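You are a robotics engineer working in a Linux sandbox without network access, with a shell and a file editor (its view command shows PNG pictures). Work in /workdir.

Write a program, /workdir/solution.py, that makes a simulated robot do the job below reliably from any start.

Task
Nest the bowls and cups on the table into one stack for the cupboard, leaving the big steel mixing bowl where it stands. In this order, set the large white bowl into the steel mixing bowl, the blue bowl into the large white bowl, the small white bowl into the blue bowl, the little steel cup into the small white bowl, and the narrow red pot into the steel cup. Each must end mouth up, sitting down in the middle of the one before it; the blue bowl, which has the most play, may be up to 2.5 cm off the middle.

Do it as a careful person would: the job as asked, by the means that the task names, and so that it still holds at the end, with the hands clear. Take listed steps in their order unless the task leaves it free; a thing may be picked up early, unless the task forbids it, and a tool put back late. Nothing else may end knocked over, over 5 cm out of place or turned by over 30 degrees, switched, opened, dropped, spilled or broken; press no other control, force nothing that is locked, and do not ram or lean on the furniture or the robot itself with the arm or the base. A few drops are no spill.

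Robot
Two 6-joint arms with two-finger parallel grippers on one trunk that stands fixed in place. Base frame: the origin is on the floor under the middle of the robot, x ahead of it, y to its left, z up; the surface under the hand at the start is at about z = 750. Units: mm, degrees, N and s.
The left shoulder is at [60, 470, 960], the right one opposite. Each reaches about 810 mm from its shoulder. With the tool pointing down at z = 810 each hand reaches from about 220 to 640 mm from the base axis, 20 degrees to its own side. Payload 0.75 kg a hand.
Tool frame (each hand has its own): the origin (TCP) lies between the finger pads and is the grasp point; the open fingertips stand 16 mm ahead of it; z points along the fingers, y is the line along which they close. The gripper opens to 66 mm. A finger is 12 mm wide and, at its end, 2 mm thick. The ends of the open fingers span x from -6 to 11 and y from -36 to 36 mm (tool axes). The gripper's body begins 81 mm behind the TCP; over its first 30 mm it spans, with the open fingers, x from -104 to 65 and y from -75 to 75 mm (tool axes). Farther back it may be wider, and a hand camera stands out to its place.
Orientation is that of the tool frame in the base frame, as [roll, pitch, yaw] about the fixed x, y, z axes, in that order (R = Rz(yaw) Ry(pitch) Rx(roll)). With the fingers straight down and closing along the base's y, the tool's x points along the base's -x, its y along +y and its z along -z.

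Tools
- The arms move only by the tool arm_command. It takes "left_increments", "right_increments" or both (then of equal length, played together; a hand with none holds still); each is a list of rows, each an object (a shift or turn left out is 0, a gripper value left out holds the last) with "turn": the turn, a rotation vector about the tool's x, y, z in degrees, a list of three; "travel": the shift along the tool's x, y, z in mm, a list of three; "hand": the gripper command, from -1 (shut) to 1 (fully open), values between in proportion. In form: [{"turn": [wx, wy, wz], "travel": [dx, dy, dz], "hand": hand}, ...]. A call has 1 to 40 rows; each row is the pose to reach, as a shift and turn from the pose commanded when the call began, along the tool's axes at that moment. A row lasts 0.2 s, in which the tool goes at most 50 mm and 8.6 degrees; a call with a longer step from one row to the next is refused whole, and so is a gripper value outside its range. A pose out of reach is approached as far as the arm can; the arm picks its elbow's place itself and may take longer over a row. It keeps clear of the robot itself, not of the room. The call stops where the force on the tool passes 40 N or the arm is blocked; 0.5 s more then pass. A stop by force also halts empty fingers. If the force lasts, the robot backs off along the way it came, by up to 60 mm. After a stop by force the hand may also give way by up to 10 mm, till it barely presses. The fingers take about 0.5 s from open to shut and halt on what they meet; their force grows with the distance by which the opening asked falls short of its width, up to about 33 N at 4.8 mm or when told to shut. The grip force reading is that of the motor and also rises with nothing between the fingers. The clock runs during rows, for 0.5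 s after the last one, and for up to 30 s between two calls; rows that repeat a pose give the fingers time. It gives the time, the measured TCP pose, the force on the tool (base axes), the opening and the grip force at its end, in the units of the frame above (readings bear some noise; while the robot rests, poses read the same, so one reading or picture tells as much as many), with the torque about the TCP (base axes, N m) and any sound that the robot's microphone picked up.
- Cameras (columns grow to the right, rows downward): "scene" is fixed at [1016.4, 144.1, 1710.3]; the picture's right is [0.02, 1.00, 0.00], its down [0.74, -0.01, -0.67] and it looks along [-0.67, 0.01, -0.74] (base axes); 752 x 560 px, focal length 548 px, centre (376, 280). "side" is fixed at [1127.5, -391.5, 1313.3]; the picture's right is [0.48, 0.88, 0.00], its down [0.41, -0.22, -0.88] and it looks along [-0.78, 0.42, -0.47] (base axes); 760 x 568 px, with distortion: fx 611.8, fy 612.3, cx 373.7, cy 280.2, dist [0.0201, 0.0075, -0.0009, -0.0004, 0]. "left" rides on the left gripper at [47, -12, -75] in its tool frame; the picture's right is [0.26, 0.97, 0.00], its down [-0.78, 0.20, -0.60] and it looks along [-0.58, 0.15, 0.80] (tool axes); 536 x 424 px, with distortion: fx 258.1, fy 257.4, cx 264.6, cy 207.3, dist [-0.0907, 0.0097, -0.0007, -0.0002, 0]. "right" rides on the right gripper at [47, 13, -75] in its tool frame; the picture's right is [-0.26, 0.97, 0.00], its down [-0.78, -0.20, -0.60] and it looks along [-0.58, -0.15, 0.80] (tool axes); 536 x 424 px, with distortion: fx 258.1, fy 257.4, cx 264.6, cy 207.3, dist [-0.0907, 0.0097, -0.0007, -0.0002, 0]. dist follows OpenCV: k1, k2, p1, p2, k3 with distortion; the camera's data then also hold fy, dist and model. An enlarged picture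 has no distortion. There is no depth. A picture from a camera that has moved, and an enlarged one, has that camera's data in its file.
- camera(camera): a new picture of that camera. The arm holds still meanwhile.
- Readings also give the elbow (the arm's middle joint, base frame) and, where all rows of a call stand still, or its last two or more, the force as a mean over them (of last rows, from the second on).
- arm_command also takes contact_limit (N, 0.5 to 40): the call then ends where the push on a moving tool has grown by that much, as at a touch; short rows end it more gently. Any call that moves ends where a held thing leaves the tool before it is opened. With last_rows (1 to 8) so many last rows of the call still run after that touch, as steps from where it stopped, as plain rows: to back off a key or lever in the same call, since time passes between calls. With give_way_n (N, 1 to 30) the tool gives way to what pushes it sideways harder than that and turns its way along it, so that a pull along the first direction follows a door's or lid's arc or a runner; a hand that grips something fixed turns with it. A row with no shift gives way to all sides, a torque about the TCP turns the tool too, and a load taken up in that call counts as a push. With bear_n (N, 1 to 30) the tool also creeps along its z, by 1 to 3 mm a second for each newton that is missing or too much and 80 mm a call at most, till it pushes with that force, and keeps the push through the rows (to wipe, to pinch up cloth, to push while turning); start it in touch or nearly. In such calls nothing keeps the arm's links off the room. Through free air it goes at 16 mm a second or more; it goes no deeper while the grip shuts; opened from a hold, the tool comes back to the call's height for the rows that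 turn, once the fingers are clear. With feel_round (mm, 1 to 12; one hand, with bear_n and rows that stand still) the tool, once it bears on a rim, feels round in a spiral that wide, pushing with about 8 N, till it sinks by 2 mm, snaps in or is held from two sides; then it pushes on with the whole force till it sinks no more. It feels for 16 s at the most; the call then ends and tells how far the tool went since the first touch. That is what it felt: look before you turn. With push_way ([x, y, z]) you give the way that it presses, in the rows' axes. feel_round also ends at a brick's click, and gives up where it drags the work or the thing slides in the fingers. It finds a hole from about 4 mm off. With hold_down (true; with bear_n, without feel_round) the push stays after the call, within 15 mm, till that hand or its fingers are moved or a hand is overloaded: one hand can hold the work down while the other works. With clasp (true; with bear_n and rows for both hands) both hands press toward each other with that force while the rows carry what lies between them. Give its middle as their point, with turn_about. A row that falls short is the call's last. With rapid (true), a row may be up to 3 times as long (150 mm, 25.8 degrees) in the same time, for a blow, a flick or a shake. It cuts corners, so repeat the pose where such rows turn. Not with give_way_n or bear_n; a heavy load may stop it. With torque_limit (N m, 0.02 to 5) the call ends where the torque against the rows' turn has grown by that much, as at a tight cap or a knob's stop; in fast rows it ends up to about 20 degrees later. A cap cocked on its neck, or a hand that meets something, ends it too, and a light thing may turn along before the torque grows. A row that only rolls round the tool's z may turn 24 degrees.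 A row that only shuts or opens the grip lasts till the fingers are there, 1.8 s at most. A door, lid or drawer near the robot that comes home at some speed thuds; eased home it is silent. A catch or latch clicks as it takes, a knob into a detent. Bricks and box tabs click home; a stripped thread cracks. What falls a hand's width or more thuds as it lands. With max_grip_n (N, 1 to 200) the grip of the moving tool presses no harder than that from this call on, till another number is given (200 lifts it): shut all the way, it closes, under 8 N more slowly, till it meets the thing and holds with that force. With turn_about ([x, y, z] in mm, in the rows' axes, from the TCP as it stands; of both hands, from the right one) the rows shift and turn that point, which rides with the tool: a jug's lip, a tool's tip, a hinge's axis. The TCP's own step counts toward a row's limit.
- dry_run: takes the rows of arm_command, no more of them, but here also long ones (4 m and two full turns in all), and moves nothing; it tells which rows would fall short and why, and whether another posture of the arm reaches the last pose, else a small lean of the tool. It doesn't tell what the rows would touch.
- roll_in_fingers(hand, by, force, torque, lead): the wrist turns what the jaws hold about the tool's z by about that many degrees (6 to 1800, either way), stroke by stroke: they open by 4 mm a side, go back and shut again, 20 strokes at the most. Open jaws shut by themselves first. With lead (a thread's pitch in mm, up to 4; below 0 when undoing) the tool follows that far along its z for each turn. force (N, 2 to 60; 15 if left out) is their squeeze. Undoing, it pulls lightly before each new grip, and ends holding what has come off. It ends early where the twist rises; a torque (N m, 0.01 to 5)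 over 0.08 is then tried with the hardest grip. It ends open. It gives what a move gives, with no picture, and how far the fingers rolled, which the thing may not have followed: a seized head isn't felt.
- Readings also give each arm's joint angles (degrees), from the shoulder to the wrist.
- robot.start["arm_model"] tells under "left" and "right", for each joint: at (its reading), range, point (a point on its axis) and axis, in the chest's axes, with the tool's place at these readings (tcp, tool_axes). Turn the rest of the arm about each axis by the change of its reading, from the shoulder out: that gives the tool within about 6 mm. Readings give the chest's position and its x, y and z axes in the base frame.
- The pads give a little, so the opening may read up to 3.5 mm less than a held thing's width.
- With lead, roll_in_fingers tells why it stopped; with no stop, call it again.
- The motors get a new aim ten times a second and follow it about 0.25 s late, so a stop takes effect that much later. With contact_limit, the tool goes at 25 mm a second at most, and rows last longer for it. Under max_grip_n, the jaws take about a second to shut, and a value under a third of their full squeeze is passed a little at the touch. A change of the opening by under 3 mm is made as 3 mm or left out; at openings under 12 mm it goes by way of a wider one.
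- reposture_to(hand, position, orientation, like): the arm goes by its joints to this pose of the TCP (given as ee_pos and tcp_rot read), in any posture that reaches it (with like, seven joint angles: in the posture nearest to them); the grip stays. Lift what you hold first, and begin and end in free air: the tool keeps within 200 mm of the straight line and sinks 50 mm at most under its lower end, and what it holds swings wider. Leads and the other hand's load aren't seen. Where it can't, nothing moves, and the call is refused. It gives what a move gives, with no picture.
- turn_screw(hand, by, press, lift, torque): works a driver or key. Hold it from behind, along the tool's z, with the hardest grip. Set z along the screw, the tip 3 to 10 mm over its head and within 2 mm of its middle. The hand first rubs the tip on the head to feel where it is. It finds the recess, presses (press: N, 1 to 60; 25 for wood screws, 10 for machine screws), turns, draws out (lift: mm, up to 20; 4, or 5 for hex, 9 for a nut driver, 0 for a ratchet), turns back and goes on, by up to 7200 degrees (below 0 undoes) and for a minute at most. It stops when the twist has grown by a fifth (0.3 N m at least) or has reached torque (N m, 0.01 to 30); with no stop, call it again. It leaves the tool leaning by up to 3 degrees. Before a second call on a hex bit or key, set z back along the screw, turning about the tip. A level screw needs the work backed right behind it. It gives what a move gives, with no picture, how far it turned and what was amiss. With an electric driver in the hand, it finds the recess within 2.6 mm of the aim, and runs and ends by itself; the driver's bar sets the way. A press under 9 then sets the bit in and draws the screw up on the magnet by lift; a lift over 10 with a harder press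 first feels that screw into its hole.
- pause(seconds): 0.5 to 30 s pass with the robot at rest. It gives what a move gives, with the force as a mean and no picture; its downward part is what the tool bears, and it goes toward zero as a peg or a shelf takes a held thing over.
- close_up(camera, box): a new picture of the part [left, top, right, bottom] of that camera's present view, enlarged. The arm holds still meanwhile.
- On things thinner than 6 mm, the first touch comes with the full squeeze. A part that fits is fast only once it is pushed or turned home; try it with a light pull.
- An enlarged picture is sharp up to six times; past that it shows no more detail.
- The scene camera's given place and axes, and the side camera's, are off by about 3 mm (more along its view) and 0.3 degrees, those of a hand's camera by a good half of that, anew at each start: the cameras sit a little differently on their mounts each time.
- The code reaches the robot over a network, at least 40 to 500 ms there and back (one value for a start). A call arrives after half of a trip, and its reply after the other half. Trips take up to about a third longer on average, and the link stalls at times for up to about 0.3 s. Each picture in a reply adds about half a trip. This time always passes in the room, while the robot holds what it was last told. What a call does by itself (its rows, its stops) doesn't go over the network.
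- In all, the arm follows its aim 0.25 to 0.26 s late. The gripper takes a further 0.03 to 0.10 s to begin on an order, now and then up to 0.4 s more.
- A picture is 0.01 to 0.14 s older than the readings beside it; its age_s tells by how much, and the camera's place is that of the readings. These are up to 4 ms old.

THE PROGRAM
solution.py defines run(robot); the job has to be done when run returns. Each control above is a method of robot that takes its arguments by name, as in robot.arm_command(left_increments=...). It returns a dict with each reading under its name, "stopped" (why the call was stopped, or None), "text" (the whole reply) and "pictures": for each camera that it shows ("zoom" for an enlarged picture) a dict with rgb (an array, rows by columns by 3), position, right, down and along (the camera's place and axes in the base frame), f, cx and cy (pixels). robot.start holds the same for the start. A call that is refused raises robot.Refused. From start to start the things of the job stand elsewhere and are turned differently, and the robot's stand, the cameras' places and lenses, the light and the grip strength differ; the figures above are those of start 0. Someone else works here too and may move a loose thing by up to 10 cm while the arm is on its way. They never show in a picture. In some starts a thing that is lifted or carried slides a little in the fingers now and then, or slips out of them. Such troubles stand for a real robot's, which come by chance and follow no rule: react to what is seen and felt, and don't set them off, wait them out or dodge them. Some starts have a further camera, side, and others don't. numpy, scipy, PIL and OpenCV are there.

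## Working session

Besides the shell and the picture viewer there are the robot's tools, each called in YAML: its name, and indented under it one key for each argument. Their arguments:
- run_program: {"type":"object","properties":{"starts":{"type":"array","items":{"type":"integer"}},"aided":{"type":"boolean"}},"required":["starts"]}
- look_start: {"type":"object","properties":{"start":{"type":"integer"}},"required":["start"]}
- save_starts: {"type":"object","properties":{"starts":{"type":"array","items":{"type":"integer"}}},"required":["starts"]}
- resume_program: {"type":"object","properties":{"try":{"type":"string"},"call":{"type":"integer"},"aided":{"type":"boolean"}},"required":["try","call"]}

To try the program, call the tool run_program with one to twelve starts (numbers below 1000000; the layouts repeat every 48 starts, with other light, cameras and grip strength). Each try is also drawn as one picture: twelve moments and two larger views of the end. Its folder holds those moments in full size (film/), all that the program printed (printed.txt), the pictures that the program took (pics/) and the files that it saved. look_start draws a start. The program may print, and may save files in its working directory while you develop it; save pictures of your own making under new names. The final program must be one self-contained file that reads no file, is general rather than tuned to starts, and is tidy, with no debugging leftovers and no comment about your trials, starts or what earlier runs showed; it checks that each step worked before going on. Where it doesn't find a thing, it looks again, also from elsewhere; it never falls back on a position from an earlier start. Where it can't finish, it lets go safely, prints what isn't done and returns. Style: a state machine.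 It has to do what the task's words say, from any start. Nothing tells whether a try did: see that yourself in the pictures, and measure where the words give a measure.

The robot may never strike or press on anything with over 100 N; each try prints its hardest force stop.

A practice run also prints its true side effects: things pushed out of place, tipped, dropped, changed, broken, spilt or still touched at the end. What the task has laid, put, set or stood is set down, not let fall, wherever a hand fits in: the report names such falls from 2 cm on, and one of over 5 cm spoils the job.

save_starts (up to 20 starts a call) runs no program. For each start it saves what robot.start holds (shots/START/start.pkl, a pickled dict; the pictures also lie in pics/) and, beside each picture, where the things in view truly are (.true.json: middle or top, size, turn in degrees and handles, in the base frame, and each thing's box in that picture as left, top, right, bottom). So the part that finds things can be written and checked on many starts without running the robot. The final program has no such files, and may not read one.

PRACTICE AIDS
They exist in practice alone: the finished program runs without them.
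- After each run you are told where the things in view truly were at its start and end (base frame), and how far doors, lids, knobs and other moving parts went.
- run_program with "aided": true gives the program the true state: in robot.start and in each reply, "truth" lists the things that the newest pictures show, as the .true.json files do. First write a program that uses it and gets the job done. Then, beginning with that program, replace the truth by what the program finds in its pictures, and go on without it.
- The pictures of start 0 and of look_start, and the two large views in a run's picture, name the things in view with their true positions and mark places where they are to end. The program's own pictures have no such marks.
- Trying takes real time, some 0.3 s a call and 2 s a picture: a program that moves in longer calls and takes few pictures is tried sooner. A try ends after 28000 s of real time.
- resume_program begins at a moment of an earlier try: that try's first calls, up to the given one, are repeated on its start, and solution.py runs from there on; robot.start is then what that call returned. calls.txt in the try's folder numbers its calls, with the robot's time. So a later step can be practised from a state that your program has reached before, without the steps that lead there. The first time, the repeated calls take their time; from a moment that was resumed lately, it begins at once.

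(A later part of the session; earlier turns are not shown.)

```bash
cd /workdir && cat src/b_vision.py
```

```text
# --------------------------------------------------------------------- vision

# Sections of a finger, and of what bears it, in the tool frame: z, least x, most x, thickness.
FINGER = ((16, -5, 7, 2), (-10, -12, 13, 15), (-30, -19, 19, 22), (-42, -22, 24, 32), (-58, -28, 27, 30))
CARRIAGE = (-72, -28, 24, 45)
CUP_FLOOR = (71.0, 32.0)    # depth under the rim, and radius


def ramp(value, low, high):
    return np.clip((value - low) / (high - low), 0, 1)


def camera_pose(picture):
    axes = np.column_stack([picture["right"], picture["down"], picture["along"]])
    return pose(Rotation.from_matrix(axes).as_matrix(), picture["position"])


class View:
    """A picture with its camera, and the colour and edge maps made from it."""

    def __init__(self, picture):
        self.frame = camera_pose(picture)
        self.focal = np.array([picture["f"], picture.get("fy", picture["f"])])
        self.middle = np.array([picture["cx"], picture["cy"]]) - 0.5
        self.dist = picture.get("dist", np.zeros(5))
        self.rgb = cv2.GaussianBlur(np.asarray(picture["rgb"], np.float32), (0, 0), 0.7)
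        self.size = np.array(self.rgb.shape[1::-1])
        self.clear = np.pad(np.ones(self.size[::-1] - 6, np.uint8), 3)
        red, green, blue = cv2.split(self.rgb)
        least, most = self.rgb.min(2), self.rgb.max(2)
        grey = ramp((most - least) / (most + 10), 0.42, 0.25)
        # How well a pixel matches a colour, and a shade in which a rim of that colour stands out.
        self.match = {
            "steel": grey,
            "white": grey * ramp(least, 70, 120),
            "blue": ramp((blue - red) / (most + 10), 0.02, 0.2),
            "red": ramp((red - green) / (most + 10), 0.25, 0.45)
            * ramp((green - blue) / (most - least + 5), 0.32, 0.2),
        }
        self.shade = {"steel": least, "white": least, "blue": blue - 0.8 * red,
                      "red": red - 1.6 * green + 0.6 * blue, "light": self.rgb.mean(2)}
        self._slopes = {}

    @property
    def eye(self):
        return self.frame[:3, 3]

    def project(self, points):
        local = (points - self.eye) @ self.frame[:3, :3]
        depth = np.maximum(local[..., 2], 0.5 * np.hypot(local[..., 0], local[..., 1]) + 1e-6)
        x, y = local[..., 0] / depth, local[..., 1] / depth
        k1, k2, p1, p2, k3 = self.dist
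        r2 = x * x + y * y
        gain = 1 + r2 * (k1 + r2 * (k2 + r2 * k3)) + 2 * (p1 * y + p2 * x)
        return np.stack([x * gain + p2 * r2, y * gain + p1 * r2], -1) * self.focal + self.middle

    def along_sight(self, rim, rise):
        """The rim that lies this much higher and shows at the same place."""
        sight = rim.centre - self.eye
        return replace(rim, centre=rim.centre + sight * rise / sight[2])

    def mask_fingers(self, tool, gap):
        for side in (1, -1):
            sections = [self.project(apply(tool, [(x, side * (gap / 2 + y), z)
                                                  for x in (least, most) for y in (0, thickness)]))
                        for z, least, most, thickness in (*FINGER, CARRIAGE)]
            for pair in zip(sections, sections[1:]):
                hull = cv2.convexHull(np.vstack(pair).astype(np.int32))
                cv2.fillConvexPoly(self.clear, hull, 0)
                cv2.polylines(self.clear, [hull], True, 0, 16)

    def mask_limb(self, points, width):
        thickness = width * self.focal[0] / np.linalg.norm(points - self.eye, axis=1).min()
        cv2.polylines(self.clear, [self.project(points).astype(np.int32)], False, 0, int(thickness))

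    def at(self, image, pixels):
        index = np.clip(np.rint(pixels).astype(int), 0, self.size - 1)
        return image[index[..., 1], index[..., 0]]

    def sees(self, points, obstacles):
        seen = self.at(self.clear, self.project(points)) > 0
        for rim in obstacles:
            seen &= ~rim.hides(self.eye, points)
        return seen

    def slope(self, shade, spread=0):
        """Gradient of a shade; with a spread, levelled to about unit size and smeared."""
        if (shade, spread) not in self._slopes:
            slope = np.dstack([cv2.Sobel(self.shade[shade], -1, *way, scale=1 / 8) for way in ((1, 0), (0, 1))])
            if spread:
                slope /= np.linalg.norm(slope, axis=2, keepdims=True) + 6
                slope = cv2.GaussianBlur(slope, (0, 0), spread) * np.float32(np.hypot(1, 0.7 * spread))
            self._slopes[shade, spread] = slope
        return self._slopes[shade, spread]


@dataclass
class Contour:
    """Visible points of one edge of a rim, with normals that point off the rim's top."""
    shade: str
    colour: str
    worth: float
    points: np.ndarray
    pixels: np.ndarray
    normals: np.ndarray
    share: float


def contours(view, rim, obstacles, count=96):
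    """The outer and the inner edge of a rim and, in the steel cup, the edge of its bright floor."""
    vessel, spokes = rim.vessel, rim.spokes(count)
    others = [other for other in obstacles if other.vessel is not vessel]
    circles = [(0, vessel.radius, 1, vessel.colour, 1.0),
               (0, vessel.radius - vessel.lip, -1, "light", 1.0 if vessel.radius < 50 else 0.3)]
    if vessel is STEEL_CUP:
        circles.append((*CUP_FLOOR, 1, "light", 0.9))
    edges = []
    for depth, radius, way, shade, worth in circles:
        points = rim.centre - depth * rim.axis + radius * spokes
        pixels = view.project(points)
        along = view.project(points + np.cross(rim.axis, spokes)) - pixels
        normals = unit(along[:, ::-1] * [1, -1])
        across = ((view.project(points + spokes) - pixels) * normals).sum(1, keepdims=True)
        normals *= way * np.sign(across)
        if depth:
            sight = view.eye - points
            at_mouth = points + sight * depth / (sight @ rim.axis)[:, None]
            seen = view.sees(points, others) & (rim.cylindrical(at_mouth)[1] < vessel.radius - 5)
        else:
            seen = view.sees(points, others) & view.sees(points + 1.5 * way * spokes, others)
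            # Blur pushes the two edges of a rim apart where it is thinner than three pixels.
            pixels = pixels + normals * 0.25 * np.maximum(3 - vessel.lip * np.abs(across), 0)
        edges.append(Contour(shade, vessel.colour, worth, points[seen], pixels[seen], normals[seen], seen.mean()))
    return edges


def edge_candidates(view, edge, reach, keep=4):
    """Offsets along the normals, and weights, of the likeliest edges near a contour."""
    steps = np.arange(-reach - 1, reach + 2)
    probes = (edge.pixels[:, None] + steps[:, None] * edge.normals[:, None]).astype(np.float32)
    slope = cv2.remap(view.slope(edge.shade), probes, None, cv2.INTER_LINEAR)
    fall = -(slope * edge.normals[:, None]).sum(2)
    square = ramp(fall / (np.linalg.norm(slope, axis=2) + 1e-3), 0.8, 0.96)
    colour = np.maximum(*(view.at(view.match[edge.colour], probes - back * edge.normals[:, None]) for back in (1, 3)))
    strength = np.maximum(fall - 1, 0)
    weight = strength / (strength + 5) * square * (0.25 + 0.75 * colour) * view.at(view.clear, probes)
    before, here, after = fall[:, :-2], fall[:, 1:-1], fall[:, 2:]
    weight = weight[:, 1:-1] * ((here >= before) & (here > after))
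    offset = steps[1:-1] + np.clip(0.5 * (after - before) / np.maximum(2 * here - before - after, 1e-3), -1, 1)
    best = np.argsort(-weight, axis=1)[:, :keep]
    return np.take_along_axis(offset, best, 1), np.take_along_axis(weight, best, 1)


def pixel_flow(view, points, pivot):
    """How the points' pixels move with a small [shift, turn] about the pivot."""
    nudges = [np.broadcast_to(axis, points.shape) for axis in np.eye(3)]
    nudges += [np.radians(np.cross(axis, points - pivot)) for axis in np.eye(3)]
    return np.moveaxis(view.project(points + 0.1 * np.array(nudges)) - view.project(points), 0, -1) * 10


def support(view, rim, obstacles):
    """The share of a rim that is in view, and how well the picture's edges bear it out."""
    edges = [edge for edge in contours(view, rim, obstacles) if edge.worth == 1 and len(edge.points) > 3]
    scores = [0.0]
    for edge in edges:
        offset, weight = edge_candidates(view, edge, 4)
        slack = 1.2 + 0.4 * view.focal[0] / np.linalg.norm(edge.points - view.eye, axis=1, keepdims=True)
        scores.append(float(np.mean((ramp(weight, 0.05, 0.35) * (np.abs(offset) < slack)).max(1))))
    return (edges[0].share if edges else 0.0), max(scores)


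def best_guesses(view, edges, flows, spread, keep=40):
    """Of many random motions (in standard deviations), those that lay the contours on edges."""
    random = np.random.default_rng(0)
    guesses = random.normal(size=(2500, flows[0].shape[2])) * random.uniform(0.2, 1.4, (2500, 1))
    score = -0.25 * (guesses ** 2).sum(1)
    for edge, flow in zip(edges, flows):
        if edge.worth == 1:
            pixels = edge.pixels[::2] + np.moveaxis(flow[::2] @ guesses.T, 2, 0)
            fall = -(view.at(view.slope(edge.shade, spread), pixels) * edge.normals[::2]).sum(2)
            score += (np.clip(fall, 0, 0.8) * view.at(view.clear, pixels)).sum(1)
    return np.vstack([np.zeros(guesses.shape[1]), guesses[np.argsort(-score)[:keep]]])


def fit_rims(view, rims, obstacles, pivot, doubt):
    """The [shift, turn] about the pivot that lays the rims on the picture's edges, and its covariance.

    The columns of doubt are the motions by which they may be off, one standard deviation each.
    """
    estimate, stiffness = np.zeros(doubt.shape[1]), np.eye(doubt.shape[1])
    for stage, widths in enumerate(((5, 4, 3, 2.5, 2, 1.5, 1.5), (2.5, 2, 1.5, 1.2), (1.2, 1.0, 1.0))):
        motion = twist(doubt @ estimate, pivot)
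        placed = [rim.moved(motion) for rim in rims]
        edges = [edge for rim in placed for edge in contours(view, rim, placed + obstacles) if len(edge.points) > 3]
        if not edges:
            break
        flows = [pixel_flow(view, edge.points, apply(motion, pivot)) @ doubt for edge in edges]
        jacobian = np.vstack([np.einsum("ni,nip->np", edge.normals, flow) for edge, flow in zip(edges, flows)])
        trials, reach = estimate[None], 6
        if stage == 0:
            reach = int(np.clip(3 * np.median(np.linalg.norm(jacobian, axis=1)), 6, 45))
            trials = best_guesses(view, edges, flows, 4 if reach > 15 else 2)
        found = [edge_candidates(view, edge, reach, keep=6) for edge in edges]
        offset = np.vstack([pair[0] for pair in found])
        weight = np.vstack([pair[1] for pair in found])
        worth = np.concatenate([np.full(len(edge.points), edge.worth) for edge in edges])
        for width in np.minimum(widths, reach / 3):
            miss = offset - ((trials - estimate) @ jacobian.T)[..., None]
            pull = weight * np.exp(-0.5 * (miss / width) ** 2)
            total = pull.sum(2)
            trust = 0.5 * worth * total / (total + 0.25) / width ** 2
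            weighted = trust[:, None] * jacobian.T
            push = weighted @ ((pull * miss).sum(2) / (total + 1e-9))[..., None] - trials[..., None]
            normal = weighted @ jacobian + np.eye(len(estimate))
            trials = trials + np.linalg.solve(normal, push)[..., 0]
        best = np.argmax(np.log1p(pull.max(2) / 0.25) @ worth - (trials ** 2).sum(1))
        estimate, stiffness = trials[best], normal[best]
    return doubt @ estimate, doubt @ np.linalg.solve(stiffness, doubt.T)


def refit(view, rim, obstacles, doubt, pivot=None):
    """One rim, fitted by itself; doubt is a matrix as for fit_rims, or its diagonal."""
    doubt = np.diag(doubt) if np.ndim(doubt) == 1 else doubt
    others = [other for other in obstacles if other.vessel is not rim.vessel]
    pivot = rim.centre if pivot is None else pivot
    return rim.moved(twist(fit_rims(view, [rim], others, pivot, doubt)[0], pivot))


def refit_from_afar(view, rim, obstacles, pivot, spread, tilt):
    """One rim (None if the picture doesn't bear it out), and by how much its size makes it seem higher.

    A far camera tells little of depth, so the pivot keeps its height.
    """
    others = [other for other in obstacles if other.vessel is not rim.vessel]
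    for scale in (1, 3):
        motion = fit_rims(view, [rim], others, pivot, np.diag(np.r_[spread, spread, 5, scale * np.r_[tilt, tilt, 0]]))[0]
        found = rim.moved(twist(motion, pivot))
        share, borne = support(view, found, others)
        if share > 0.25 and borne > 0.6:
            return view.along_sight(found, -motion[2]), motion[2]
    return None, 0.0


def filling(view, rim, centres, obstacles):
    """For the rim put at each of the centres, how much of its mouth shows its colour."""
    disc = np.vstack([share * rim.vessel.radius * rim.spokes(count) for share, count in ((0.4, 5), (0.8, 11))])
    points = centres[..., None, :] + disc
    seen = view.sees(points, obstacles)
    match = view.at(view.match[rim.vessel.colour], view.project(points))
    return (match * seen).sum(-1) / np.maximum(seen.sum(-1), 5)


def search(view, rim, obstacles, span):
    """Look for an upright vessel within span (x, y) of a rim. Gives the best place and its merit."""
    vessel = rim.vessel
    others = [other for other in obstacles if other.vessel is not vessel]
    step = max(3.0, vessel.radius / 14)
    xs, ys = np.meshgrid(*(np.arange(-reach, reach + 1, step) for reach in span))
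    centres = rim.centre + np.column_stack([xs.ravel(), ys.ravel(), np.zeros(xs.size)])
    for other in others:
        if abs(other.foot[2] - rim.foot[2]) < 3:
            room = 0.75 * (other.vessel.radius + vessel.radius)
            centres = centres[np.linalg.norm((centres - other.centre)[:, :2], axis=1) > room]
    centres = centres[filling(view, rim, centres, []) > 0.35]
    spokes = rim.spokes(24)
    points = centres[:, None] + vessel.radius * spokes
    seen = view.sees(points, others)
    pixels = view.project(points)
    normals = unit(view.project(points + spokes) - pixels)
    spread = int(np.clip(0.6 * step * view.focal[0] / np.linalg.norm(rim.centre - view.eye), 1, 4))
    fall = -(view.at(view.slope(vessel.colour, spread), pixels) * normals).sum(2)
    if vessel is STEEL_CUP:
        inner = view.project(points - vessel.lip * spokes) - normals
        fall = np.maximum(fall, (view.at(view.slope("light", spread), inner) * normals).sum(2))
    score = (np.clip(fall, 0, 0.6) * seen).sum(1) / (seen.sum(1) + 6)
    best, merit = None, 0.0
    for _ in range(5):
        if not np.any(score > 0.1):
            break
        centre = centres[np.argmax(score)]
        score[np.linalg.norm(centres - centre, axis=1) < 0.4 * vessel.radius] = 0
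        found = refit(view, replace(rim, centre=centre), others, [step, step, 1, 0, 0, 0])
        share, borne = support(view, found, others)
        value = borne * ramp(share, 0.1, 0.5) * ramp(filling(view, found, found.centre, others), 0.2, 0.7)
        if value > merit:
            best, merit = found, float(value)
    return best, merit
```

```bash
cd /workdir && cat src/c_arm.py debug.py build.sh
```

```text
# ------------------------------------------------------------------- the arms

SHOULDER = np.array([60.0, -470.0, 960.0])    # of the right arm; the left one is its mirror image
UPPER_ARM = np.array([60.0, 0.0, 300.0])
FOREARM, WRIST_TO_TCP = 300.0, 199.8
EASY_REACH = 565.0                            # shoulder to wrist
STRETCHED = 68.0                              # elbow angle
JOINT_RANGE = np.array([[-60, -60, 22, -120, 8, -171], [120, 68, 172, 120, 122, 171]])
COMPLIANCE = np.array([0, 0.25, 0.13, 1.0, 0.55, 2.0])    # degrees for each N m of load
PARKED = np.array([-20.0, -25.0, 110.0, 0.0, 90.0, -90.0])
OVERLOOKS = np.array([[48, 0, 80, 0, 102, 48], [45, 20, 65, 0, 88, 45], [60, 15, 65, 0, 95, -30], [25, 10, 70, 0, 100, 25]], float)


class Trouble(Exception):
    """A step did not go as it should."""


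def forward(joints):
    """Tool pose of the right arm."""
    upper = turn(2, joints[0]) @ turn(1, joints[1])
    fore = upper @ turn(1, joints[2] - 90)
    tool = fore @ turn(0, joints[3]) @ turn(1, joints[4]) @ turn(0, joints[5]) @ turn(1, 90)
    return pose(tool, SHOULDER + upper @ UPPER_ARM + FOREARM * fore[:, 0] + WRIST_TO_TCP * tool[:, 2])


def wrist_of(tool):
    return tool[:3, 3] - WRIST_TO_TCP * tool[:3, 2] - SHOULDER


def inverse(tool):
    """Joint angles of the right arm, elbow up."""
    wrist = wrist_of(tool)
    upper, span = np.linalg.norm(UPPER_ARM), np.linalg.norm(wrist)
    cosines = [(upper ** 2 + span ** 2 - FOREARM ** 2) / (2 * upper * span),
               (upper ** 2 + FOREARM ** 2 - span ** 2) / (2 * upper * FOREARM), wrist[2] / span]
    at_shoulder, at_elbow, from_above = np.degrees(np.arccos(np.clip(cosines, -1, 1)))
    waist, crook = np.degrees(np.arctan2([wrist[1], UPPER_ARM[0]], [wrist[0], UPPER_ARM[2]]))
    shoulder, elbow = from_above - at_shoulder - crook, 180 - at_elbow + crook
    rest = (turn(2, waist) @ turn(1, shoulder + elbow - 90)).T @ tool[:3, :3] @ turn(1, -90)
    hand = np.arctan2([rest[1, 0], np.hypot(*rest[0, 1:]), rest[0, 1]], [-rest[2, 0], rest[0, 0], rest[0, 2]])
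    return np.r_[waist, shoulder, elbow, np.degrees(hand)]


def joint_room(joints):
    """Degrees to the nearest end of a joint's working range."""
    return float(np.minimum(joints - JOINT_RANGE[0], JOINT_RANGE[1] - joints).min())


def leg(start, end, pace, straight=True):
    """Joints, row by row, on an eased way on which the hand swings about the waist and a level load stays level."""
    motion = motion_between(forward(start), forward(end))
    rows = int(max(np.linalg.norm(motion[:3]) / pace, np.linalg.norm(motion[3:]) / min(pace / 4, 6))) + 1
    shares = np.minimum(np.arange(rows + 2) / (rows + 0.15), 1)
    first, last = (forward(np.r_[0, joints[1:]]) for joints in (start, end))
    whole_turn = motion_between(first, last)[3:]
    path = []
    for share in shares - 0.08 * np.sin(2 * np.pi * shares):
        between = start + share * (end - start)
        rotation = Rotation.from_rotvec(share * whole_turn, degrees=True).as_matrix() @ first[:3, :3]
        if straight:
            wrist = (1 - share) * wrist_of(first) + share * wrist_of(last)
        else:
            wrist = wrist_of(forward(np.r_[0, between[1:]]))
        path.append(np.r_[between[0], inverse(pose(rotation, SHOULDER + wrist + WRIST_TO_TCP * rotation[:, 2]))[1:]])


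def route(start, end, pace):
    """The legs of a move, at about pace mm a row.

    Where the shoulder and the elbow of a stretched arm turn against each other, their friction
    reads as a force that stops the call. There the joint that lifts the hand goes first.
    """
    path = leg(start, end, pace)
    opposed = np.diff(path[:, 1:3], axis=0).prod(1) < -1e-3
    rows = np.flatnonzero(opposed & (np.minimum(path[:-1, 2], path[1:, 2]) < STRETCHED))
    if len(rows) == 0:
        return [path]
    before, after = path[rows[0]], path[rows[-1] + 1]
    lifted = np.r_[after[0], np.minimum(before, after)[1:3], after[3:]]
    corner = inverse(shifted(forward(after), wrist_of(forward(lifted)) - wrist_of(forward(after)))).clip(*JOINT_RANGE)
    legs = ((start, before, True), (before, corner, False), (corner, after, False), (after, end, True))
    return [leg(a, b, pace, straight) for a, b, straight in legs if np.abs(a - b).max() > 0.01]


class Arm:
    """One arm: where its hand truly is, and moves that allow for its soft, sticking joints."""

    def __init__(self, robot, hand):
        self.robot, self.hand = robot, hand
        self.side = 1 if hand == "left" else -1
        self.read(robot.start)
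        self.commanded = self.joints.copy()
        self.in_step = False    # whether the commanded joints are known for certain
        self.camera_mount = np.linalg.inv(self.as_read(self.joints)) @ camera_pose(robot.start["pictures"][hand])
        # What the readings miss: joint offsets, a shift along the tool's axes, and a drifting [shift, turn].
        self.errors = np.zeros(15)
        self.covariance = np.diag(np.r_[0.4, 0.4, 0.8, 1.5, 1.5, 2.5, [3.5] * 3, 6, 6, 2, [1.0] * 3] ** 2)
        self.looked_from = self.tool
        self.extra_lag = {1: np.zeros(6), -1: np.zeros(6)}
        self.held = None    # Rim, in the tool frame

    def mirrored(self, frame):
        mirror = np.diag([1, -self.side, 1, 1])
        return mirror @ frame @ mirror

    def as_read(self, joints):
        return self.mirrored(forward(joints))

    def true_pose(self, joints, errors):
        tool = self.as_read(joints + errors[:6])
        tool = shifted(tool, tool[:3, :3] @ errors[6:9])
        return twist(errors[9:], tool[:3, 3]) @ tool

    @property
    def tool(self):
        return self.true_pose(self.joints, self.errors)

    @property
    def load(self):
        return self.held.moved(self.tool)

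    @property
    def pinching(self):
        return 0.6 < self.gap < 11

    @property
    def limb(self):
        """Shoulder, elbow, wrist and the gripper's body."""
        tool = forward(self.joints)
        elbow = turn(2, self.joints[0]) @ turn(1, self.joints[1]) @ UPPER_ARM
        return np.array([SHOULDER, SHOULDER + elbow, SHOULDER + wrist_of(tool), apply(tool, (0, 0, -70))]) * [1, -self.side, 1]

    def plain(self, tool):
        """A true tool pose as the right arm's links would have to make it."""
        tool = twist(-self.errors[9:], tool[:3, 3]) @ tool
        return self.mirrored(shifted(tool, -tool[:3, :3] @ self.errors[6:9]))

    def joints_for(self, tool):
        return inverse(self.plain(tool)) - self.errors[:6]

    def raised(self, tool, offset):
        """The pose, shifted, and leant about the foot of its load so that the arm need not stretch further."""
        reach = np.clip(np.linalg.norm(wrist_of(self.plain(tool))), EASY_REACH, 600)
        tool = shifted(tool, offset)
        pivot = self.held.moved(tool).foot if self.held else tool[:3, 3]
        for _ in range(4):
            wrist = wrist_of(self.plain(tool)) * [1, -self.side, 1]
            lean = max(np.linalg.norm(wrist) - reach, 0) / (SHOULDER[2] + wrist[2] - pivot[2])
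            tool = twist(np.r_[0, 0, 0, np.degrees(lean) * unit(np.cross(wrist, UP))], pivot) @ tool
        return tool

    def pose_doubt(self):
        """Covariance of the tool's [shift, turn], and how that depends on the errors."""
        tool = self.tool
        gone = np.linalg.norm(motion_between(self.looked_from, tool) * [1, 1, 1, 3, 3, 3])
        self.looked_from = tool
        self.unsettle(np.array([2.5, 2.5, 1.5, 0.4, 0.4, 0.3]) * np.clip(np.sqrt(gone / 200), 0.35, 1))
        sensitivity = np.column_stack([motion_between(tool, self.true_pose(self.joints, self.errors + 0.1 * nudge))
                                       for nudge in np.eye(15)]) * 10
        return sensitivity @ self.covariance @ sensitivity.T, sensitivity

    def unsettle(self, spread):
        self.covariance[9:, 9:] += np.diag(np.square(spread))

    def learn(self, motion, after, before, sensitivity):
        """Take in a picture's word that the tool lies off by this motion."""
        gain = self.covariance @ sensitivity.T @ np.linalg.inv(before)
        self.errors += gain @ motion
        self.covariance -= 0.97 * gain @ (before - after) @ gain.T

    def read(self, reply):
        rotation = Rotation.from_euler("xyz", reply[self.hand + "_tcp_rot"], degrees=True).as_matrix()
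        self.joints = inverse(self.mirrored(pose(rotation, reply[self.hand + "_ee_pos"])))
        self.gap = reply[self.hand + "_finger_gap"]

    def view(self):
        """A new picture from this hand's camera."""
        view = View(self.robot.camera(camera=self.hand)["pictures"][self.hand])
        self.joints = inverse(self.mirrored(view.frame @ np.linalg.inv(self.camera_mount)))
        view.frame = self.tool @ self.camera_mount
        view.mask_fingers(self.tool, self.gap)
        return view

    def usual_lag(self, joints, way):
        """Reading less command for joints that last turned this way (1 or -1)."""
        tool = self.as_read(joints)
        lag, reach = -0.19 * way * np.ones(6), np.hypot(*wrist_of(forward(joints))[:2])
        lag[1:3] = (reach / 700 - 0.38, 0) if way > 0 else (reach / 190 + 0.1, 0.8)
        if self.held:
            rise = [apply(self.as_read(joints + nudge) - tool, self.held.centre)[2] for nudge in np.eye(6)]
            torque = -self.held.vessel.weight * np.degrees(rise) / 1000
            lag += COMPLIANCE * (torque - 0.35 * way * np.abs(torque))
        return lag

    def play(self, commands, gap=None):
        """Send joint commands as rows, with rows put between those that lie too far apart."""
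        steps = [self.commanded]
        for joints in commands:
            motion = motion_between(self.as_read(steps[-1]), self.as_read(joints))
            parts = int(max(np.linalg.norm(motion[:3]) / 45, np.linalg.norm(motion[3:]) / 7.8)) + 1
            steps.extend(np.linspace(steps[-1], joints, parts + 1)[1:])
        for first in range(1, len(steps), 40):
            origin, rows = np.linalg.inv(self.as_read(self.commanded)), []
            for joints in steps[first:first + 40]:
                motion = motion_between(np.eye(4), origin @ self.as_read(joints))
                rows.append({"travel": motion[:3].tolist(), "turn": motion[3:].tolist()})
            if gap is not None:
                rows[0]["hand"] = gap / 33 - 1
            reply = self.robot.arm_command(**{self.hand + "_increments": rows})
            self.read(reply)
            self.commanded = joints
            if reply["stopped"] or "out of reach" in reply["text"]:
                self.commanded, self.in_step = self.joints.copy(), False
                raise Trouble(reply["stopped"] or f"out of the {self.hand} arm's reach")
            if self.held and not self.pinching:
                raise Trouble(f"the wall of the {self.held.vessel.name} is not between the fingers")

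    def go(self, goal, pace, gap=None):
        """One move to these joints, each led by its lag."""
        legs = route(self.joints, goal, pace)
        if joint_room(np.vstack(legs)) < min(joint_room(self.joints), 0) - 3.5:
            raise Trouble(f"the {self.hand} arm cannot go there")
        commands, lag, last_ways = [], self.joints - self.commanded, np.zeros(6)
        for path in legs:
            ways, turned_at, rows = np.zeros(6), path[0], []
            for joints in path[1:]:
                turning = np.abs(joints - turned_at) > [0.05, 0.08, 0.12, 0.15, 0.15, 0.3]
                ways = np.where(turning, np.sign(joints - turned_at), ways)
                turned_at = np.where(turning, joints, turned_at)
                ahead, back = (self.usual_lag(joints, way) + self.extra_lag[way] for way in (1, -1))
                lag[1:3] = (ahead + back)[1:3] / 2
                lag = np.select([ways > 0, ways < 0], [ahead, back], lag)
                rows.append(joints - lag)
            # The first row takes up the slack of joints that reverse, so that all set off together.
            commands += [rows[0] - (path[1] - path[0])] + rows
            last_ways = np.where(ways == 0, last_ways, ways)
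        if goal[2] < STRETCHED:
            # The last row eases the shoulder's pull against its friction; it stays where it is.
            lag[1] = (ahead + back)[1] / 2
            commands.append(goal - lag)
        self.play(commands, gap)
        for way in (1, -1):
            missed = np.where(last_ways == way, self.joints - goal, 0)
            self.extra_lag[way] = np.clip(self.extra_lag[way] + 0.35 * missed, -0.6, 0.6)

    def move(self, tool, pace=30, within=None, gap=None):
        """Bring the hand to a true pose; with within (mm), trim till it is that near."""
        goal = self.joints_for(tool)
        self.go(goal, pace, gap)
        for _ in range(4):
            if within is None or distance_between(self.tool, tool) < within:
                break
            self.go(goal, pace)

    def set_gap(self, gap):
        self.play([self.commanded] * 2, gap)

    def take_load(self, held):
        """Note that a vessel (or None) now hangs in the fingers."""
        weight = sum(rim.vessel.weight for rim in (held, self.held) if rim)
        self.unsettle(weight * np.array([0.3, 0.3, 0.7, 0.2, 0.2, 0.05]))
        self.held = held
        self.extra_lag = {1: np.zeros(6), -1: np.zeros(6)}

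    def get_in_step(self):
        """In free air: make the commanded pose known again, by one move to a pose given outright."""
        if not self.in_step:
            goal = self.joints - self.usual_lag(self.joints, -1)
            tool = self.as_read(goal)
            angles = Rotation.from_matrix(tool[:3, :3]).as_euler("xyz", degrees=True)
            self.read(self.robot.reposture_to(hand=self.hand, position=tool[:3, 3].tolist(), orientation=angles.tolist(),
                                              like=np.insert(goal, 2, 0).tolist()))
            self.commanded, self.in_step = goal, True
            self.extra_lag = {1: np.zeros(6), -1: np.zeros(6)}



# ======================= development only =======================
import pickle as _pk, time as _time
np.set_printoptions(precision=1, suppress=True, linewidth=250)
_N = dict(zip(STACK, ['steel mixing bowl', 'serving bowl', 'fruit bowl', 'cereal bowl', 'dosing cup', 'spoon pot']))
_F = dict(zip(STACK, ['mixing bowl', 'serving bowl', 'fruit bowl', 'bowl', 'grinder cup', None]))
_out = open('dbg.txt', 'w'); _print = print
def _say(*a):
    import re
    _print(re.sub(r'\[ ', '[', re.sub(r' +', ' ', ' '.join(str(x) for x in a))), file=_out, flush=True)
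def print(*a):
    _print(str(a[0])[:110]); _say('!!', *a)
class _Log:
    def __init__(s, robot):
        s.r = robot; s.start = robot.start; s.Refused = robot.Refused; s.f = open('log.pkl', 'wb'); s.tag = ''; s.n = 0; s.clock = 0; s.T = {}; s.fresh = {}
        s.dump('start', {}, robot.start)
    def dump(s, n, k, o):
        s.fresh = {(t['name'], 'centre' in t): t for t in o.get('truth', [])}; s.T.update(s.fresh); s.clock = o.get('clock', s.clock)
        if 'left_contact_force' in o: s.F = {h: round(np.linalg.norm(o[h + '_contact_force'])) for h in HANDS}
        o = dict(o); o['pictures'] = {c: dict(p, rgb=cv2.imencode('.jpg', p['rgb'], [cv2.IMWRITE_JPEG_QUALITY, 97, cv2.IMWRITE_JPEG_SAMPLING_FACTOR, cv2.IMWRITE_JPEG_SAMPLING_FACTOR_444])[1]) for c, p in o['pictures'].items()}
        _pk.dump((n, s.tag, k, o), s.f); s.f.flush()
        extra = [l for l in o['text'].split('\n') if not l.startswith(('clock', 'left_', 'right_', 'chest', 'taken', 'stops so far')) and 'joints allow' not in l and 'of its own' not in l]
        if extra: _say('   TEXT', s.n, n, extra)
    def __getattr__(s, n):
        def call(**k):
            o = getattr(s.r, n)(**k); s.n += 1; s.dump(n, k, o); return o
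        return call
def _cmp(log, rim, T=None):
    T = T or log.fresh
    t = T.get((_N[rim.vessel], True))
    mid = rim.centre - rim.axis * rim.vessel.height / 2
    txt = f'mid {mid} ax {np.degrees(rim.axis[:2])}'
    if t:
        txt += f" err {mid - t['centre']} T.tilt {t['tilt']}"
        f = T.get((_F[rim.vessel], False))
        if f and t['tilt']: txt += f" {np.degrees(unit(np.array(t['centre']) - f['top'])[:2]).round()}"
    return txt
def _draw(view, rims, name):
    im = np.ascontiguousarray(view.rgb[:, :, ::-1].clip(0, 255).astype(np.uint8))
    for r in rims:
        for e in contours(view, r, rims)[:1]:
            for u in e.pixels: cv2.circle(im, (int(u[0] * 16), int(u[1] * 16)), 14, (0, 255, 0), -1, cv2.LINE_AA, 4)
    cv2.imwrite(name, im)
def _patch():
    look = Job.look
    def look2(s, arm, *a, **k):
        before = arm.errors.copy(); t = _time.process_time()
        _pk.dump(('state', s.robot.tag, dict(hand=arm.hand, level=s.level, rims=[(STACK.index(r.vessel), r.centre, r.axis) for r in s.known], held=arm.held and (STACK.index(arm.held.vessel), arm.held.centre, arm.held.axis), errors=before, cov=arm.covariance.copy(), gap=arm.gap, looked=arm.looked_from), {'pictures': {}}), s.robot.f)
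        view, seen = look(s, arm, *a, **k)
        rims = s.known + ([arm.held.moved(arm.tool)] if arm.held else [])
        su = ' '.join(f'{STACK.index(r.vessel)}:{a:.1f}/{b:.2f}' for r in rims for a, b in [support(view, r, rims)] if a > 0.05)
        _say(f' {s.robot.n} look', arm.hand[0], 'corr', motion_between(arm.true_pose(arm.joints, before), arm.tool), su, f'{_time.process_time() - t:.1f}s')
        if arm.held: _say('      held', arm.held.centre, np.degrees(arm.held.axis[:2]), 'gap', arm.gap, _cmp(s.robot, rims[-1]))
        _draw(view, rims, f'v{s.robot.n:03d}_{s.robot.tag}.jpg')
        return view, seen
    Job.look = look2
    lc = Job.look_closely
    def lc2(s, *a, **k):
        s.closeup = lc(s, *a, **k); return s.closeup
    Job.look_closely = lc2
    watch = Job.watch_load
    def watch2(s, *a, **k):
        n = s.robot.n
        try: watch(s, *a, **k)
        finally:
            if s.robot.n > n + 1 and hasattr(s, 'closeup'):
                rims = s.known + s.carried; _draw(s.closeup, rims, f'v{s.robot.n:03d}_afar.jpg')
                _say(f' {s.robot.n} afar', '%.1f/%.2f' % support(s.closeup, s.arm.load, rims), _cmp(s.robot, s.arm.load))
    Job.watch_load = watch2
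    go = Arm.go
    def go2(s, goal, *a, **k):
        try:
            go(s, goal, *a, **k)
        finally: _say(f' {s.robot.n} go', s.hand[0], s.tool[:3, 3].round(), s.joints.round(), 'miss', motion_between(s.as_read(goal), s.as_read(s.joints)), 'F', s.robot.F[s.hand])
    Arm.go = go2
    import functools
    def wrap(name):
        f = getattr(Job, name)
        @functools.wraps(f)
        def g(s):
            s.robot.tag = name; _say(f'== {name} {s.vessel.name} call {s.robot.n} t={s.robot.clock}')
            r = f(s)
            if name == 'choose' and s.pinch: _say('   pinch', s.arm.hand, s.pinch.swing, s.pinch.bite, s.pinch.outward)
            if name == 'carry': _say('   setting', round(s.setting.cost), s.setting.rock, s.setting.short)
            if name == 'inspect':
                v = s.closeup; rims = [s.rims[x] for x in STACK if x in s.rims and np.hypot(*(s.rims[x].centre - s.rims[STACK[0]].centre)[:2]) < 120]
                _draw(v, rims, f'v{s.robot.n:03d}_inspect.jpg')
                for x in rims:
                    t = s.robot.T.get((_N[x.vessel], True))
                    _say('   STACK', x.vessel.name[:9], '%.1f/%.2f' % support(v, x, rims), _cmp(s.robot, x, s.robot.T), t and t['centre'])
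            return r
        setattr(Job, name, g)
    names = list(Job.__dict__); names = names[names.index('prepare'):names.index('give_up') + 1]
    for name in names: wrap(name)
_patch()
def run(robot):
    Job(_Log(robot)).run()
#!/bin/bash
cd /workdir
if [ "$1" = final ]; then cat src/*.py > solution.py; else cat src/*.py debug.py $2 > solution.py; fi
python3 -m py_compile solution.py && wc -l solution.py
```

```bash
cd /workdir && ls runs | tail -20; wc runs/016_start26/dbg.txt; grep -n "" runs/016_start26/dbg.txt | cut -c1-190 | sed -n 1,150p
```

```text
007_start9
008_start3
008_start9
009_start9
010_start1
010_start2
010_start26
010_start9
011_start1
011_start2
011_start26
011_start5
012_start5
013_start5
014_start0
015_start0
016_start2
016_start26
016_start39
016_start41
  555  8901 43523 runs/016_start26/dbg.txt
1:== prepare large white bowl call 0 t=0.0
2: 2 go l [293. 211. 1113.] [48. -0. 80. -0. 102. 48.] miss [0. 0.5 0.2 0.1 -0.2 -0. ] F 9
3: 3 look l corr [6.7 6. -1.2 1.1 0.1 -3.2] 0:0.2/0.68 1:1.0/1.00 3:1.0/1.00 4:0.6/0.98 0.3s
4: 4 go l [293. 556. 1084.] [-20. -25. 110. -0. 90. -90.] miss [0.5 -0.5 0.8 0.1 -0.2 -0. ] F 10
5: 6 go r [293. -212. 1114.] [48. -0. 80. 0. 102. 48.] miss [0.2 -0.6 1.1 0.3 -0.2 -0.1] F 17
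6: 7 look r corr [-4.1 2.9 -1.9 3.4 3.3 -5.9] 0:0.1/0.00 2:1.0/1.00 3:0.3/1.00 5:1.0/0.93 4:0.7/0.96 0.3s
7: 8 go r [296. -548. 1083.] [-20. -25. 110. -0. 90. -90.] miss [0.2 0. 0.2 -0.2 -0.2 0.1] F 13
8:== survey large white bowl call 8 t=16.2
9:== choose large white bowl call 9 t=16.2
10: pinch left 18 35 [-0.5 0.9 0. ]
11:== approach large white bowl call 10 t=16.2
12: 11 go l [573. 360. 971.] [14. 19. 83. -4. 56. -129.] miss [0.4 0.6 0.8 0.1 -0.1 -0. ] F 18
13: 12 look l corr [2.4 -0.5 0.8 0.1 -0. 0.3] 1:0.6/1.00 3:0.6/1.00 0.3s
14: 13 go l [572. 358. 898.] [14. 24. 91. -5. 43. -127.] miss [-0.3 -0.1 1. 0.2 0.2 -0.1] F 8
15: 14 look l corr [-0. -0.1 0.1 0.2 0. 0.1] 1:0.7/1.00 3:0.5/1.00 0.2s
16: 15 go l [577. 349. 846.] [15. 29. 93. -6. 36. -125.] miss [-0.5 -0.4 -0.6 0.1 0.2 0. ] F 7
17: 16 look l corr [-0. 0.5 -0.4 -0. -0. -0. ] 1:0.2/1.00 3:0.2/1.00 0.1s
18:== grip large white bowl call 16 t=26.6
19: 18 look l corr [0. 0. 0. 0. 0. 0.] 1:0.1/1.00 0.1s
20: held [16.9 95.8 -2.1] [19.8 7. ] gap 4.2 mid [636.9 267.5 815.1] ax [-0.7 5.3] err [6.9 2.5 4.1] T.tilt 3 [2. 4.]
21:== lift large white bowl call 18 t=28.0
22: 19 go l [578. 347. 992.] [15. 20. 79. -4. 60. -129.] miss [0.2 1. 1.2 -0. 0.1 -0.2] F 16
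23: 20 look l corr [0. 0. 0. 0. 0. 0.] 1:0.1/1.00 0.2s
24: held [10.7 98.3 0.6] [18.7 10.2] gap 4.5 mid [633.1 266.9 957. ] ax [0.2 1.9] err [8.1 -0.1 10. ] T.tilt 4 [4. -4.]
25: 21 afar 0.8/1.00 mid [629.3 272.1 946.4] ax [3. -3.5] err [4.3 5.1 -0.6] T.tilt 4 [4. -4.]
26:== carry large white bowl call 21 t=31.4
27: 22 go l [541. 92. 1007.] [42. 37. 49. -12. 70. -114.] miss [0.8 -0.9 -0.6 -0. -0.1 -0.1] F 15
28: setting 15 9.0 0
29:== lower large white bowl call 22 t=37.4
30: 24 look l corr [-0.4 0.2 -1.3 -0.2 0.1 0.1] 0:0.2/0.65 3:0.1/1.00 1:0.1/1.00 0.2s
31: held [11.3 94.8 13.7] [19.3 15.9] gap 3.6 mid [583.8 9.4 963.6] ax [-1.5 -2. ] err [4.8 7.4 1.6] T.tilt 3 [-2. -1.]
32: 25 go l [545. 79. 916.] [43. 47. 47. -13. 68. -112.] miss [-0.9 -2.3 0.8 -0.1 -0.2 -0.2] F 10
33: 26 look l corr [0. 0. 0. 0. 0. 0.] 0:0.1/0.00 3:0.1/0.00 1:0.1/1.00 0.2s
34: held [10.7 94.8 13.6] [19.3 15.9] gap 3.6 mid [584.6 -0.4 864.3] ax [2.2 -6.8] err [3.6 6.6 1.3] T.tilt 7 [2. -7.]
35: 27 afar 0.7/1.00 mid [586.1 -0.2 863.9] ax [1.9 -6.8] err [4.1 6.8 -0.1] T.tilt 7 [2. -6.]
36: 28 go l [549. 79. 880.] [43. 50. 46. -13. 67. -112.] miss [0.1 0.4 1.1 0. -0.1 -0. ] F 23
37: 29 look l corr [0. 0. 0. 0. 0. 0.] 0:0.1/0.50 1:0.1/1.00 0.2s
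38: held [10.6 94.7 13.9] [19.4 16. ] gap 3.6 mid [586.2 1.1 824.6] ax [4.1 -8. ] err [5.2 7.1 -0.4] T.tilt 9 [4. -8.]
39: 30 afar 0.7/0.99 mid [585.3 1.5 824.9] ax [3.8 -8.1] err [4.3 7.5 -0.1] T.tilt 9 [4. -8.]
40:== release large white bowl call 30 t=46.8
41: 31 go l [550. 80. 872.] [43. 51. 46. -13. 66. -112.] miss [1. 1.1 2.5 -0.1 -0.2 -0.2] F 21
42: 32 look l corr [0. 0. 0. 0. 0. 0.] 0:0.1/0.00 1:0.1/1.00 0.2s
43: held [11.4 94.8 13.1] [19.4 15.4] gap 3.6 mid [588.1 1.5 818.4] ax [3.7 -7.4] err [4.1 7.5 0.4] T.tilt 8 [4. -7.]
44: 34 go l [549. 86. 926.] [43. 46. 46. -13. 69. -113.] miss [0.6 -0.3 3.5 -0.4 -0.2 0.1] F 4
45:== inspect blue bowl call 34 t=56.6
46: 35 go l [548. 87. 942.] [43. 44. 46. -13. 69. -113.] miss [-0.4 1.2 -2.3 0.3 0.3 -0.1] F 24
47: 36 go l [293. 560. 1082.] [-20. -25. 110. 0. 90. -90.] miss [1. -0. 0.5 -0.1 -0.1 -0.1] F 13
48: STACK steel mix 1.0/0.94 mid [584.3 4.2 812.4] ax [0. 0.] err [3.3 6.2 0.4] T.tilt 0 [581.0, -2.0, 812.0]
49: STACK large whi 1.0/1.00 mid [583.8 8.6 812. ] ax [0.2 -0. ] err [4.8 6.6 -0. ] T.tilt 0 [579.0, 2.0, 812.0]
50:== choose blue bowl call 38 t=66.6
51: pinch right 30 19 [-0.5 -0.9 0. ]
52:== approach blue bowl call 38 t=66.6
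53: 39 go r [564. -308. 945.] [25. 19. 93. -31. 43. -112.] miss [-0.5 -0.2 0.1 -0. 0.2 -0.1] F 16
54: 40 look r corr [4.5 -4. 1.6 -0.2 -0.2 -0.1] 2:0.5/1.00 0.3s
55: 41 go r [566. -306. 851.] [26. 28. 99. -43. 31. -97.] miss [0.9 1.2 1.2 -0.1 -0.3 0.1] F 6
56: 42 look r corr [0.9 -2.2 1. -0.3 -0.1 -0.4] 2:0.7/1.00 0.3s
57: 43 go r [569. -300. 817.] [27. 33. 99. -47. 28. -91.] miss [-0.2 0.2 1.1 0. -0. -0.2] F 13
58: 44 look r corr [-0.1 -0.3 0.1 -0.3 -0.1 -0.1] 2:0.6/0.96 0.3s
59:== grip blue bowl call 44 t=79.5
60: 46 look r corr [0. 0. 0. 0. 0. 0.] 2:0.5/1.00 0.2s
61: held [4.3 -63.9 13.6] [29.8 -10.1] gap 4.8 mid [610. -246.3 785.9] ax [0.1 -3.1] err [5. 7.7 -1.1] T.tilt 3 [0. -2.]
62:== lift blue bowl call 46 t=81.1
63: TEXT 47 arm_command ['stopped in row 9 (right hand): the held thing left the tool; the commanded pose is now the measured one']
64: 47 go r [570. -297. 942.] [27. 20. 92. -31. 42. -110.] miss [0.7 2.4 -27.2 0.7 -0.7 0.2] F 5
65:!! lift: stopped in row 9 (right hand): the held thing left the tool; the commanded pose is now the measured one
66:== recover blue bowl call 47 t=84.2
67: 50 go r [567. -304. 985.] [26. 16. 90. -28. 46. -114.] miss [1. 0.7 10.6 0.8 -1. 0. ] F 9
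68: 52 go r [297. -551. 1084.] [-20. -25. 110. -0. 90. -90.] miss [0.1 -0.5 -0.1 -0.2 0.1 0. ] F 12
69:== inspect blue bowl call 52 t=94.9
70: STACK steel mix 1.0/0.92 mid [584.2 4.3 812.4] ax [0. 0.] err [3.2 6.3 0.4] T.tilt 0 [581.0, -2.0, 812.0]
71: STACK large whi 1.0/1.00 mid [583.7 8.7 812. ] ax [0.2 -0.1] err [4.7 6.7 -0. ] T.tilt 0 [579.0, 2.0, 812.0]
72:== survey blue bowl call 54 t=94.9
73:== choose blue bowl call 55 t=94.9
74: pinch right 30 19 [-0.9 0.5 0. ]
75:== approach blue bowl call 55 t=94.9
76: 56 go r [510. -273. 948.] [35. 41. 54. -28. 102. -29.] miss [-0.9 1.6 2.9 0.5 -0.3 0. ] F 6
77: 57 look r corr [2.9 5.3 -0.7 0.3 0.6 -0.7] 0:0.1/0.83 5:0.1/1.00 2:0.6/1.00 0.4s
78: 58 go r [512. -275. 850.] [34. 48. 61. -29. 93. -25.] miss [0.5 0. -0.3 0. -0.2 -0.1] F 5
79: 59 look r corr [-1.4 -0.1 0.7 -0.1 0. -0.1] 2:0.7/1.00 0.3s
80: 60 go r [519. -280. 817.] [33. 52. 60. -29. 90. -25.] miss [1.1 -0.8 0.8 0.1 0. -0.2] F 2
81: 61 look r corr [-0.5 0.1 -0.3 -0.1 0.1 0. ] 2:0.6/0.99 0.2s
82:== grip blue bowl call 61 t=110.8
83: 63 look r corr [0. 0. 0. 0. 0. 0.] 2:0.5/1.00 0.1s
84: held [-4.7 -63.6 11.3] [28.3 -13. ] gap 3.5 mid [575. -313.9 784.8] ax [-0.4 -0.2] err [4. 7.1 -1.2] T.tilt 0
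85:== lift blue bowl call 63 t=112.1
86: TEXT 64 arm_command ['stopped in row 15 (right hand): the held thing left the tool; the commanded pose is now the measured one']
87: 64 go r [518. -282. 933.] [34. 41. 58. -30. 98. -29.] miss [3.2 0.4 -35.5 -0.4 -0. 0.5] F 14
88:!! lift: stopped in row 15 (right hand): the held thing left the tool; the commanded pose is now the measured one
89:== recover blue bowl call 64 t=116.4
90: 67 go r [511. -278. 979.] [34. 37. 55. -30. 103. -30.] miss [1. 1.3 13.6 0.9 -1.5 0.2] F 3
91: 69 go r [299. -545. 1085.] [-20. -25. 110. 0. 90. -90.] miss [0.4 -0.7 0.1 0.1 -0. 0. ] F 13
92:== inspect blue bowl call 69 t=128.2
93: STACK steel mix 1.0/0.91 mid [584.2 4.2 812.4] ax [0. 0.] err [3.2 6.2 0.4] T.tilt 0 [581.0, -2.0, 812.0]
94: STACK large whi 1.0/1.00 mid [583.7 8.7 812. ] ax [0.2 -0.1] err [4.7 6.7 -0. ] T.tilt 0 [579.0, 2.0, 812.0]
95:== survey blue bowl call 71 t=128.2
96:== choose blue bowl call 72 t=128.2
97: pinch right 30 25 [-0.9 0.5 0. ]
98:== approach blue bowl call 72 t=128.2
99: 73 go r [446. -246. 946.] [41. 34. 67. -27. 102. -22.] miss [-0.8 1.2 1.8 0.3 -0.2 -0. ] F 7
100: 74 look r corr [0.2 0.9 -0.7 0.1 -0.6 0. ] 0:0.1/0.27 5:0.9/0.96 1:0.1/1.00 2:0.6/1.00 0.2s
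101: 75 go r [446. -248. 849.] [41. 41. 74. -26. 90. -18.] miss [-0.8 -0.5 -1.2 -0.1 0.3 -0. ] F 8
102: 76 look r corr [0.4 0.7 0.5 -0.3 0.1 -0.3] 5:0.2/1.00 2:0.7/1.00 0.2s
103: 77 go r [455. -252. 809.] [40. 45. 75. -27. 84. -17.] miss [0.1 0.4 -0.9 0.2 -0.2 0. ] F 5
104: 78 look r corr [-0.3 -0.4 0.1 -0. 0.3 -0. ] 2:0.6/0.98 0.1s
105:== grip blue bowl call 78 t=141.4
106: 80 look r corr [0. 0. 0. 0. 0. 0.] 2:0.5/1.00 0.1s
107: held [4.7 -64.1 4.9] [30.8 -10.1] gap 7.4 mid [508.7 -289.1 786.6] ax [-3.9 -1.2] err [3.7 6.9 -1.4] T.tilt 4 [-2. -2.]
108:== lift blue bowl call 80 t=142.8
109: 81 go r [456. -253. 963.] [40. 34. 65. -28. 104. -25.] miss [1.2 -0.5 2.3 0.1 -0.3 0.3] F 12
110: 82 look r corr [-0.3 -1.2 -0.2 0.4 -0.5 0. ] 5:1.0/0.92 2:0.5/0.98 0.2s
111: held [-0.3 -64.4 9.4] [27.6 -15.4] gap 7.4 mid [508.6 -288.9 934.5] ax [1.4 -1.8] err [3.6 6.1 -0.5] T.tilt 3 [2. -2.]
112:== carry blue bowl call 82 t=146.3
113: 83 go r [585. -47. 984.] [44. 49. 35. -19. 64. -152.] miss [-0.2 0.4 0.2 0.1 -0.1 -0. ] F 4
114: setting 119 15.0 0
115:== lower blue bowl call 83 t=155.3
116: 85 look r corr [-2.3 -1.4 2.4 -0.7 -0.3 0. ] 0:0.3/0.71 1:0.2/1.00 2:0.5/1.00 0.2s
117: held [-1. -64.3 11. ] [24.6 -16.4] gap 7.0 mid [581. 9.4 946.8] ax [-10.7 10.8] err [1. 7.4 0.8] T.tilt 14 [-9. 9.]
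118: 86 go r [591. -45. 895.] [43. 60. 28. -15. 66. -153.] miss [2. -0.9 1.1 0.2 -0.1 -0.1] F 4
119: 87 look r corr [1.2 -0.3 1.2 -0.4 0.2 -0. ] 0:0.1/0.71 1:0.4/1.00 2:0.5/0.98 0.2s
120: held [-1. -64.4 11.5] [24.6 -16.3] gap 7.0 mid [585.9 11.5 854.9] ax [-4. 12.8] err [1.9 6.5 1.9] T.tilt 13 [-2. 12.]
121: 88 go r [590. -41. 859.] [43. 64. 27. -15. 65. -153.] miss [-0.6 1.4 2.3 0.1 -0.1 0.1] F 14
122: 89 look r corr [0. 0. 0. 0. 0. 0.] 1:0.1/1.00 2:0.5/0.97 0.1s
123: held [-0.8 -64.8 12.2] [24.7 -16. ] gap 7.0 mid [582.5 15.4 815.8] ax [-2.6 13.6] err [2.5 7.4 0.8] T.tilt 13 [-2. 14.]
124: 90 afar 0.6/0.44 mid [585.1 13.9 816.5] ax [-1.7 13. ] err [5.1 5.9 1.5] T.tilt 13 [-2. 14.]
125: 91 go r [591. -42. 859.] [44. 64. 27. -17. 65. -152.] miss [0.6 0.4 1.3 0.3 -0.1 -0.2] F 22
126: 92 look r corr [0. 0. 0. 0. 0. 0.] 1:0.1/0.00 2:0.5/0.97 0.2s
127: held [-0.7 -65. 12.8] [24.7 -15.9] gap 7.0 mid [585. 14.2 814.2] ax [-3.2 14.4] err [6. 6.2 0.2] T.tilt 14 [-2. 14.]
128: 93 afar 0.6/0.74 mid [583.5 13.4 814.5] ax [-2.4 14.2] err [4.5 5.4 0.5] T.tilt 14 [-2. 14.]
129:== release blue bowl call 93 t=167.4
130: 94 go r [590. -43. 852.] [44. 64. 28. -17. 64. -152.] miss [0.5 0. 2.8 -0. -0.4 0. ] F 23
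131: 95 look r corr [0. 0. 0. 0. 0. 0.] 1:0.1/0.00 2:0.5/0.98 0.1s
132: held [-0.5 -65.2 13.1] [24.8 -15.6] gap 6.9 mid [584.3 13.5 807.3] ax [-3.2 14.3] err [4.3 5.5 0.3] T.tilt 14 [-2. 14.]
133: 97 go r [591. -44. 882.] [43. 61. 30. -17. 64. -152.] miss [-1.4 -1. -6.8 -0.4 0.8 0.4] F 31
134:== inspect small white bowl call 97 t=175.4
135: 98 go r [591. -44. 942.] [43. 55. 31. -17. 64. -152.] miss [0. -0.3 -2.2 -0.2 0.1 -0.1] F 5
136: 100 go r [302. -549. 1090.] [-20. -25. 110. -0. 90. -90.] miss [-0.4 -0.5 1.5 -0.2 -0.2 -0.1] F 12
137: STACK steel mix 1.0/0.92 mid [584.2 4.3 812.4] ax [0. 0.] err [3.2 6.3 0.4] T.tilt 0 [581.0, -2.0, 812.0]
138: STACK large whi 1.0/1.00 mid [583.8 8.7 812. ] ax [0.2 -0. ] err [4.8 6.7 -0. ] T.tilt 0 [579.0, 2.0, 812.0]
139: STACK blue bowl 1.0/0.95 mid [585.2 9.9 800.5] ax [0. -0.2] err [4.2 6.9 -0.5] T.tilt 0 [581.0, 3.0, 801.0]
140:== choose small white bowl call 102 t=188.9
141: pinch left 24 16 [-0.9 -0.5 0. ]
142:== approach small white bowl call 102 t=188.9
143: 103 go l [348. 179. 944.] [53. 27. 77. -13. 97. -1.] miss [1. -1.3 -0.7 -0.4 0.3 -0.5] F 20
144: 104 look l corr [-0.6 -1.7 1.7 0.1 -0.7 -0.1] 0:0.1/1.00 3:0.6/1.00 1:0.1/1.00 2:0.1/1.00 0.2s
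145: 105 go l [350. 179. 850.] [52. 34. 85. -13. 83. 2.] miss [1.4 -1.2 0.9 -0.7 0.1 -0.4] F 9
146: 106 look l corr [1.5 0. 1.1 -0. 0.6 -0. ] 3:0.7/0.95 0.1s
147: 107 go l [354. 182. 818.] [52. 37. 86. -13. 79. 3.] miss [0.4 -1.2 0.4 -0.5 0.2 0.1] F 7
148: 108 look l corr [0.1 0.3 -0.8 0.2 0.1 0. ] 3:0.6/0.95 0.1s
149:== grip small white bowl call 108 t=202.8
150: 110 look l corr [0. 0. 0. 0. 0. 0.] 3:0.5/1.00 0.1s
```

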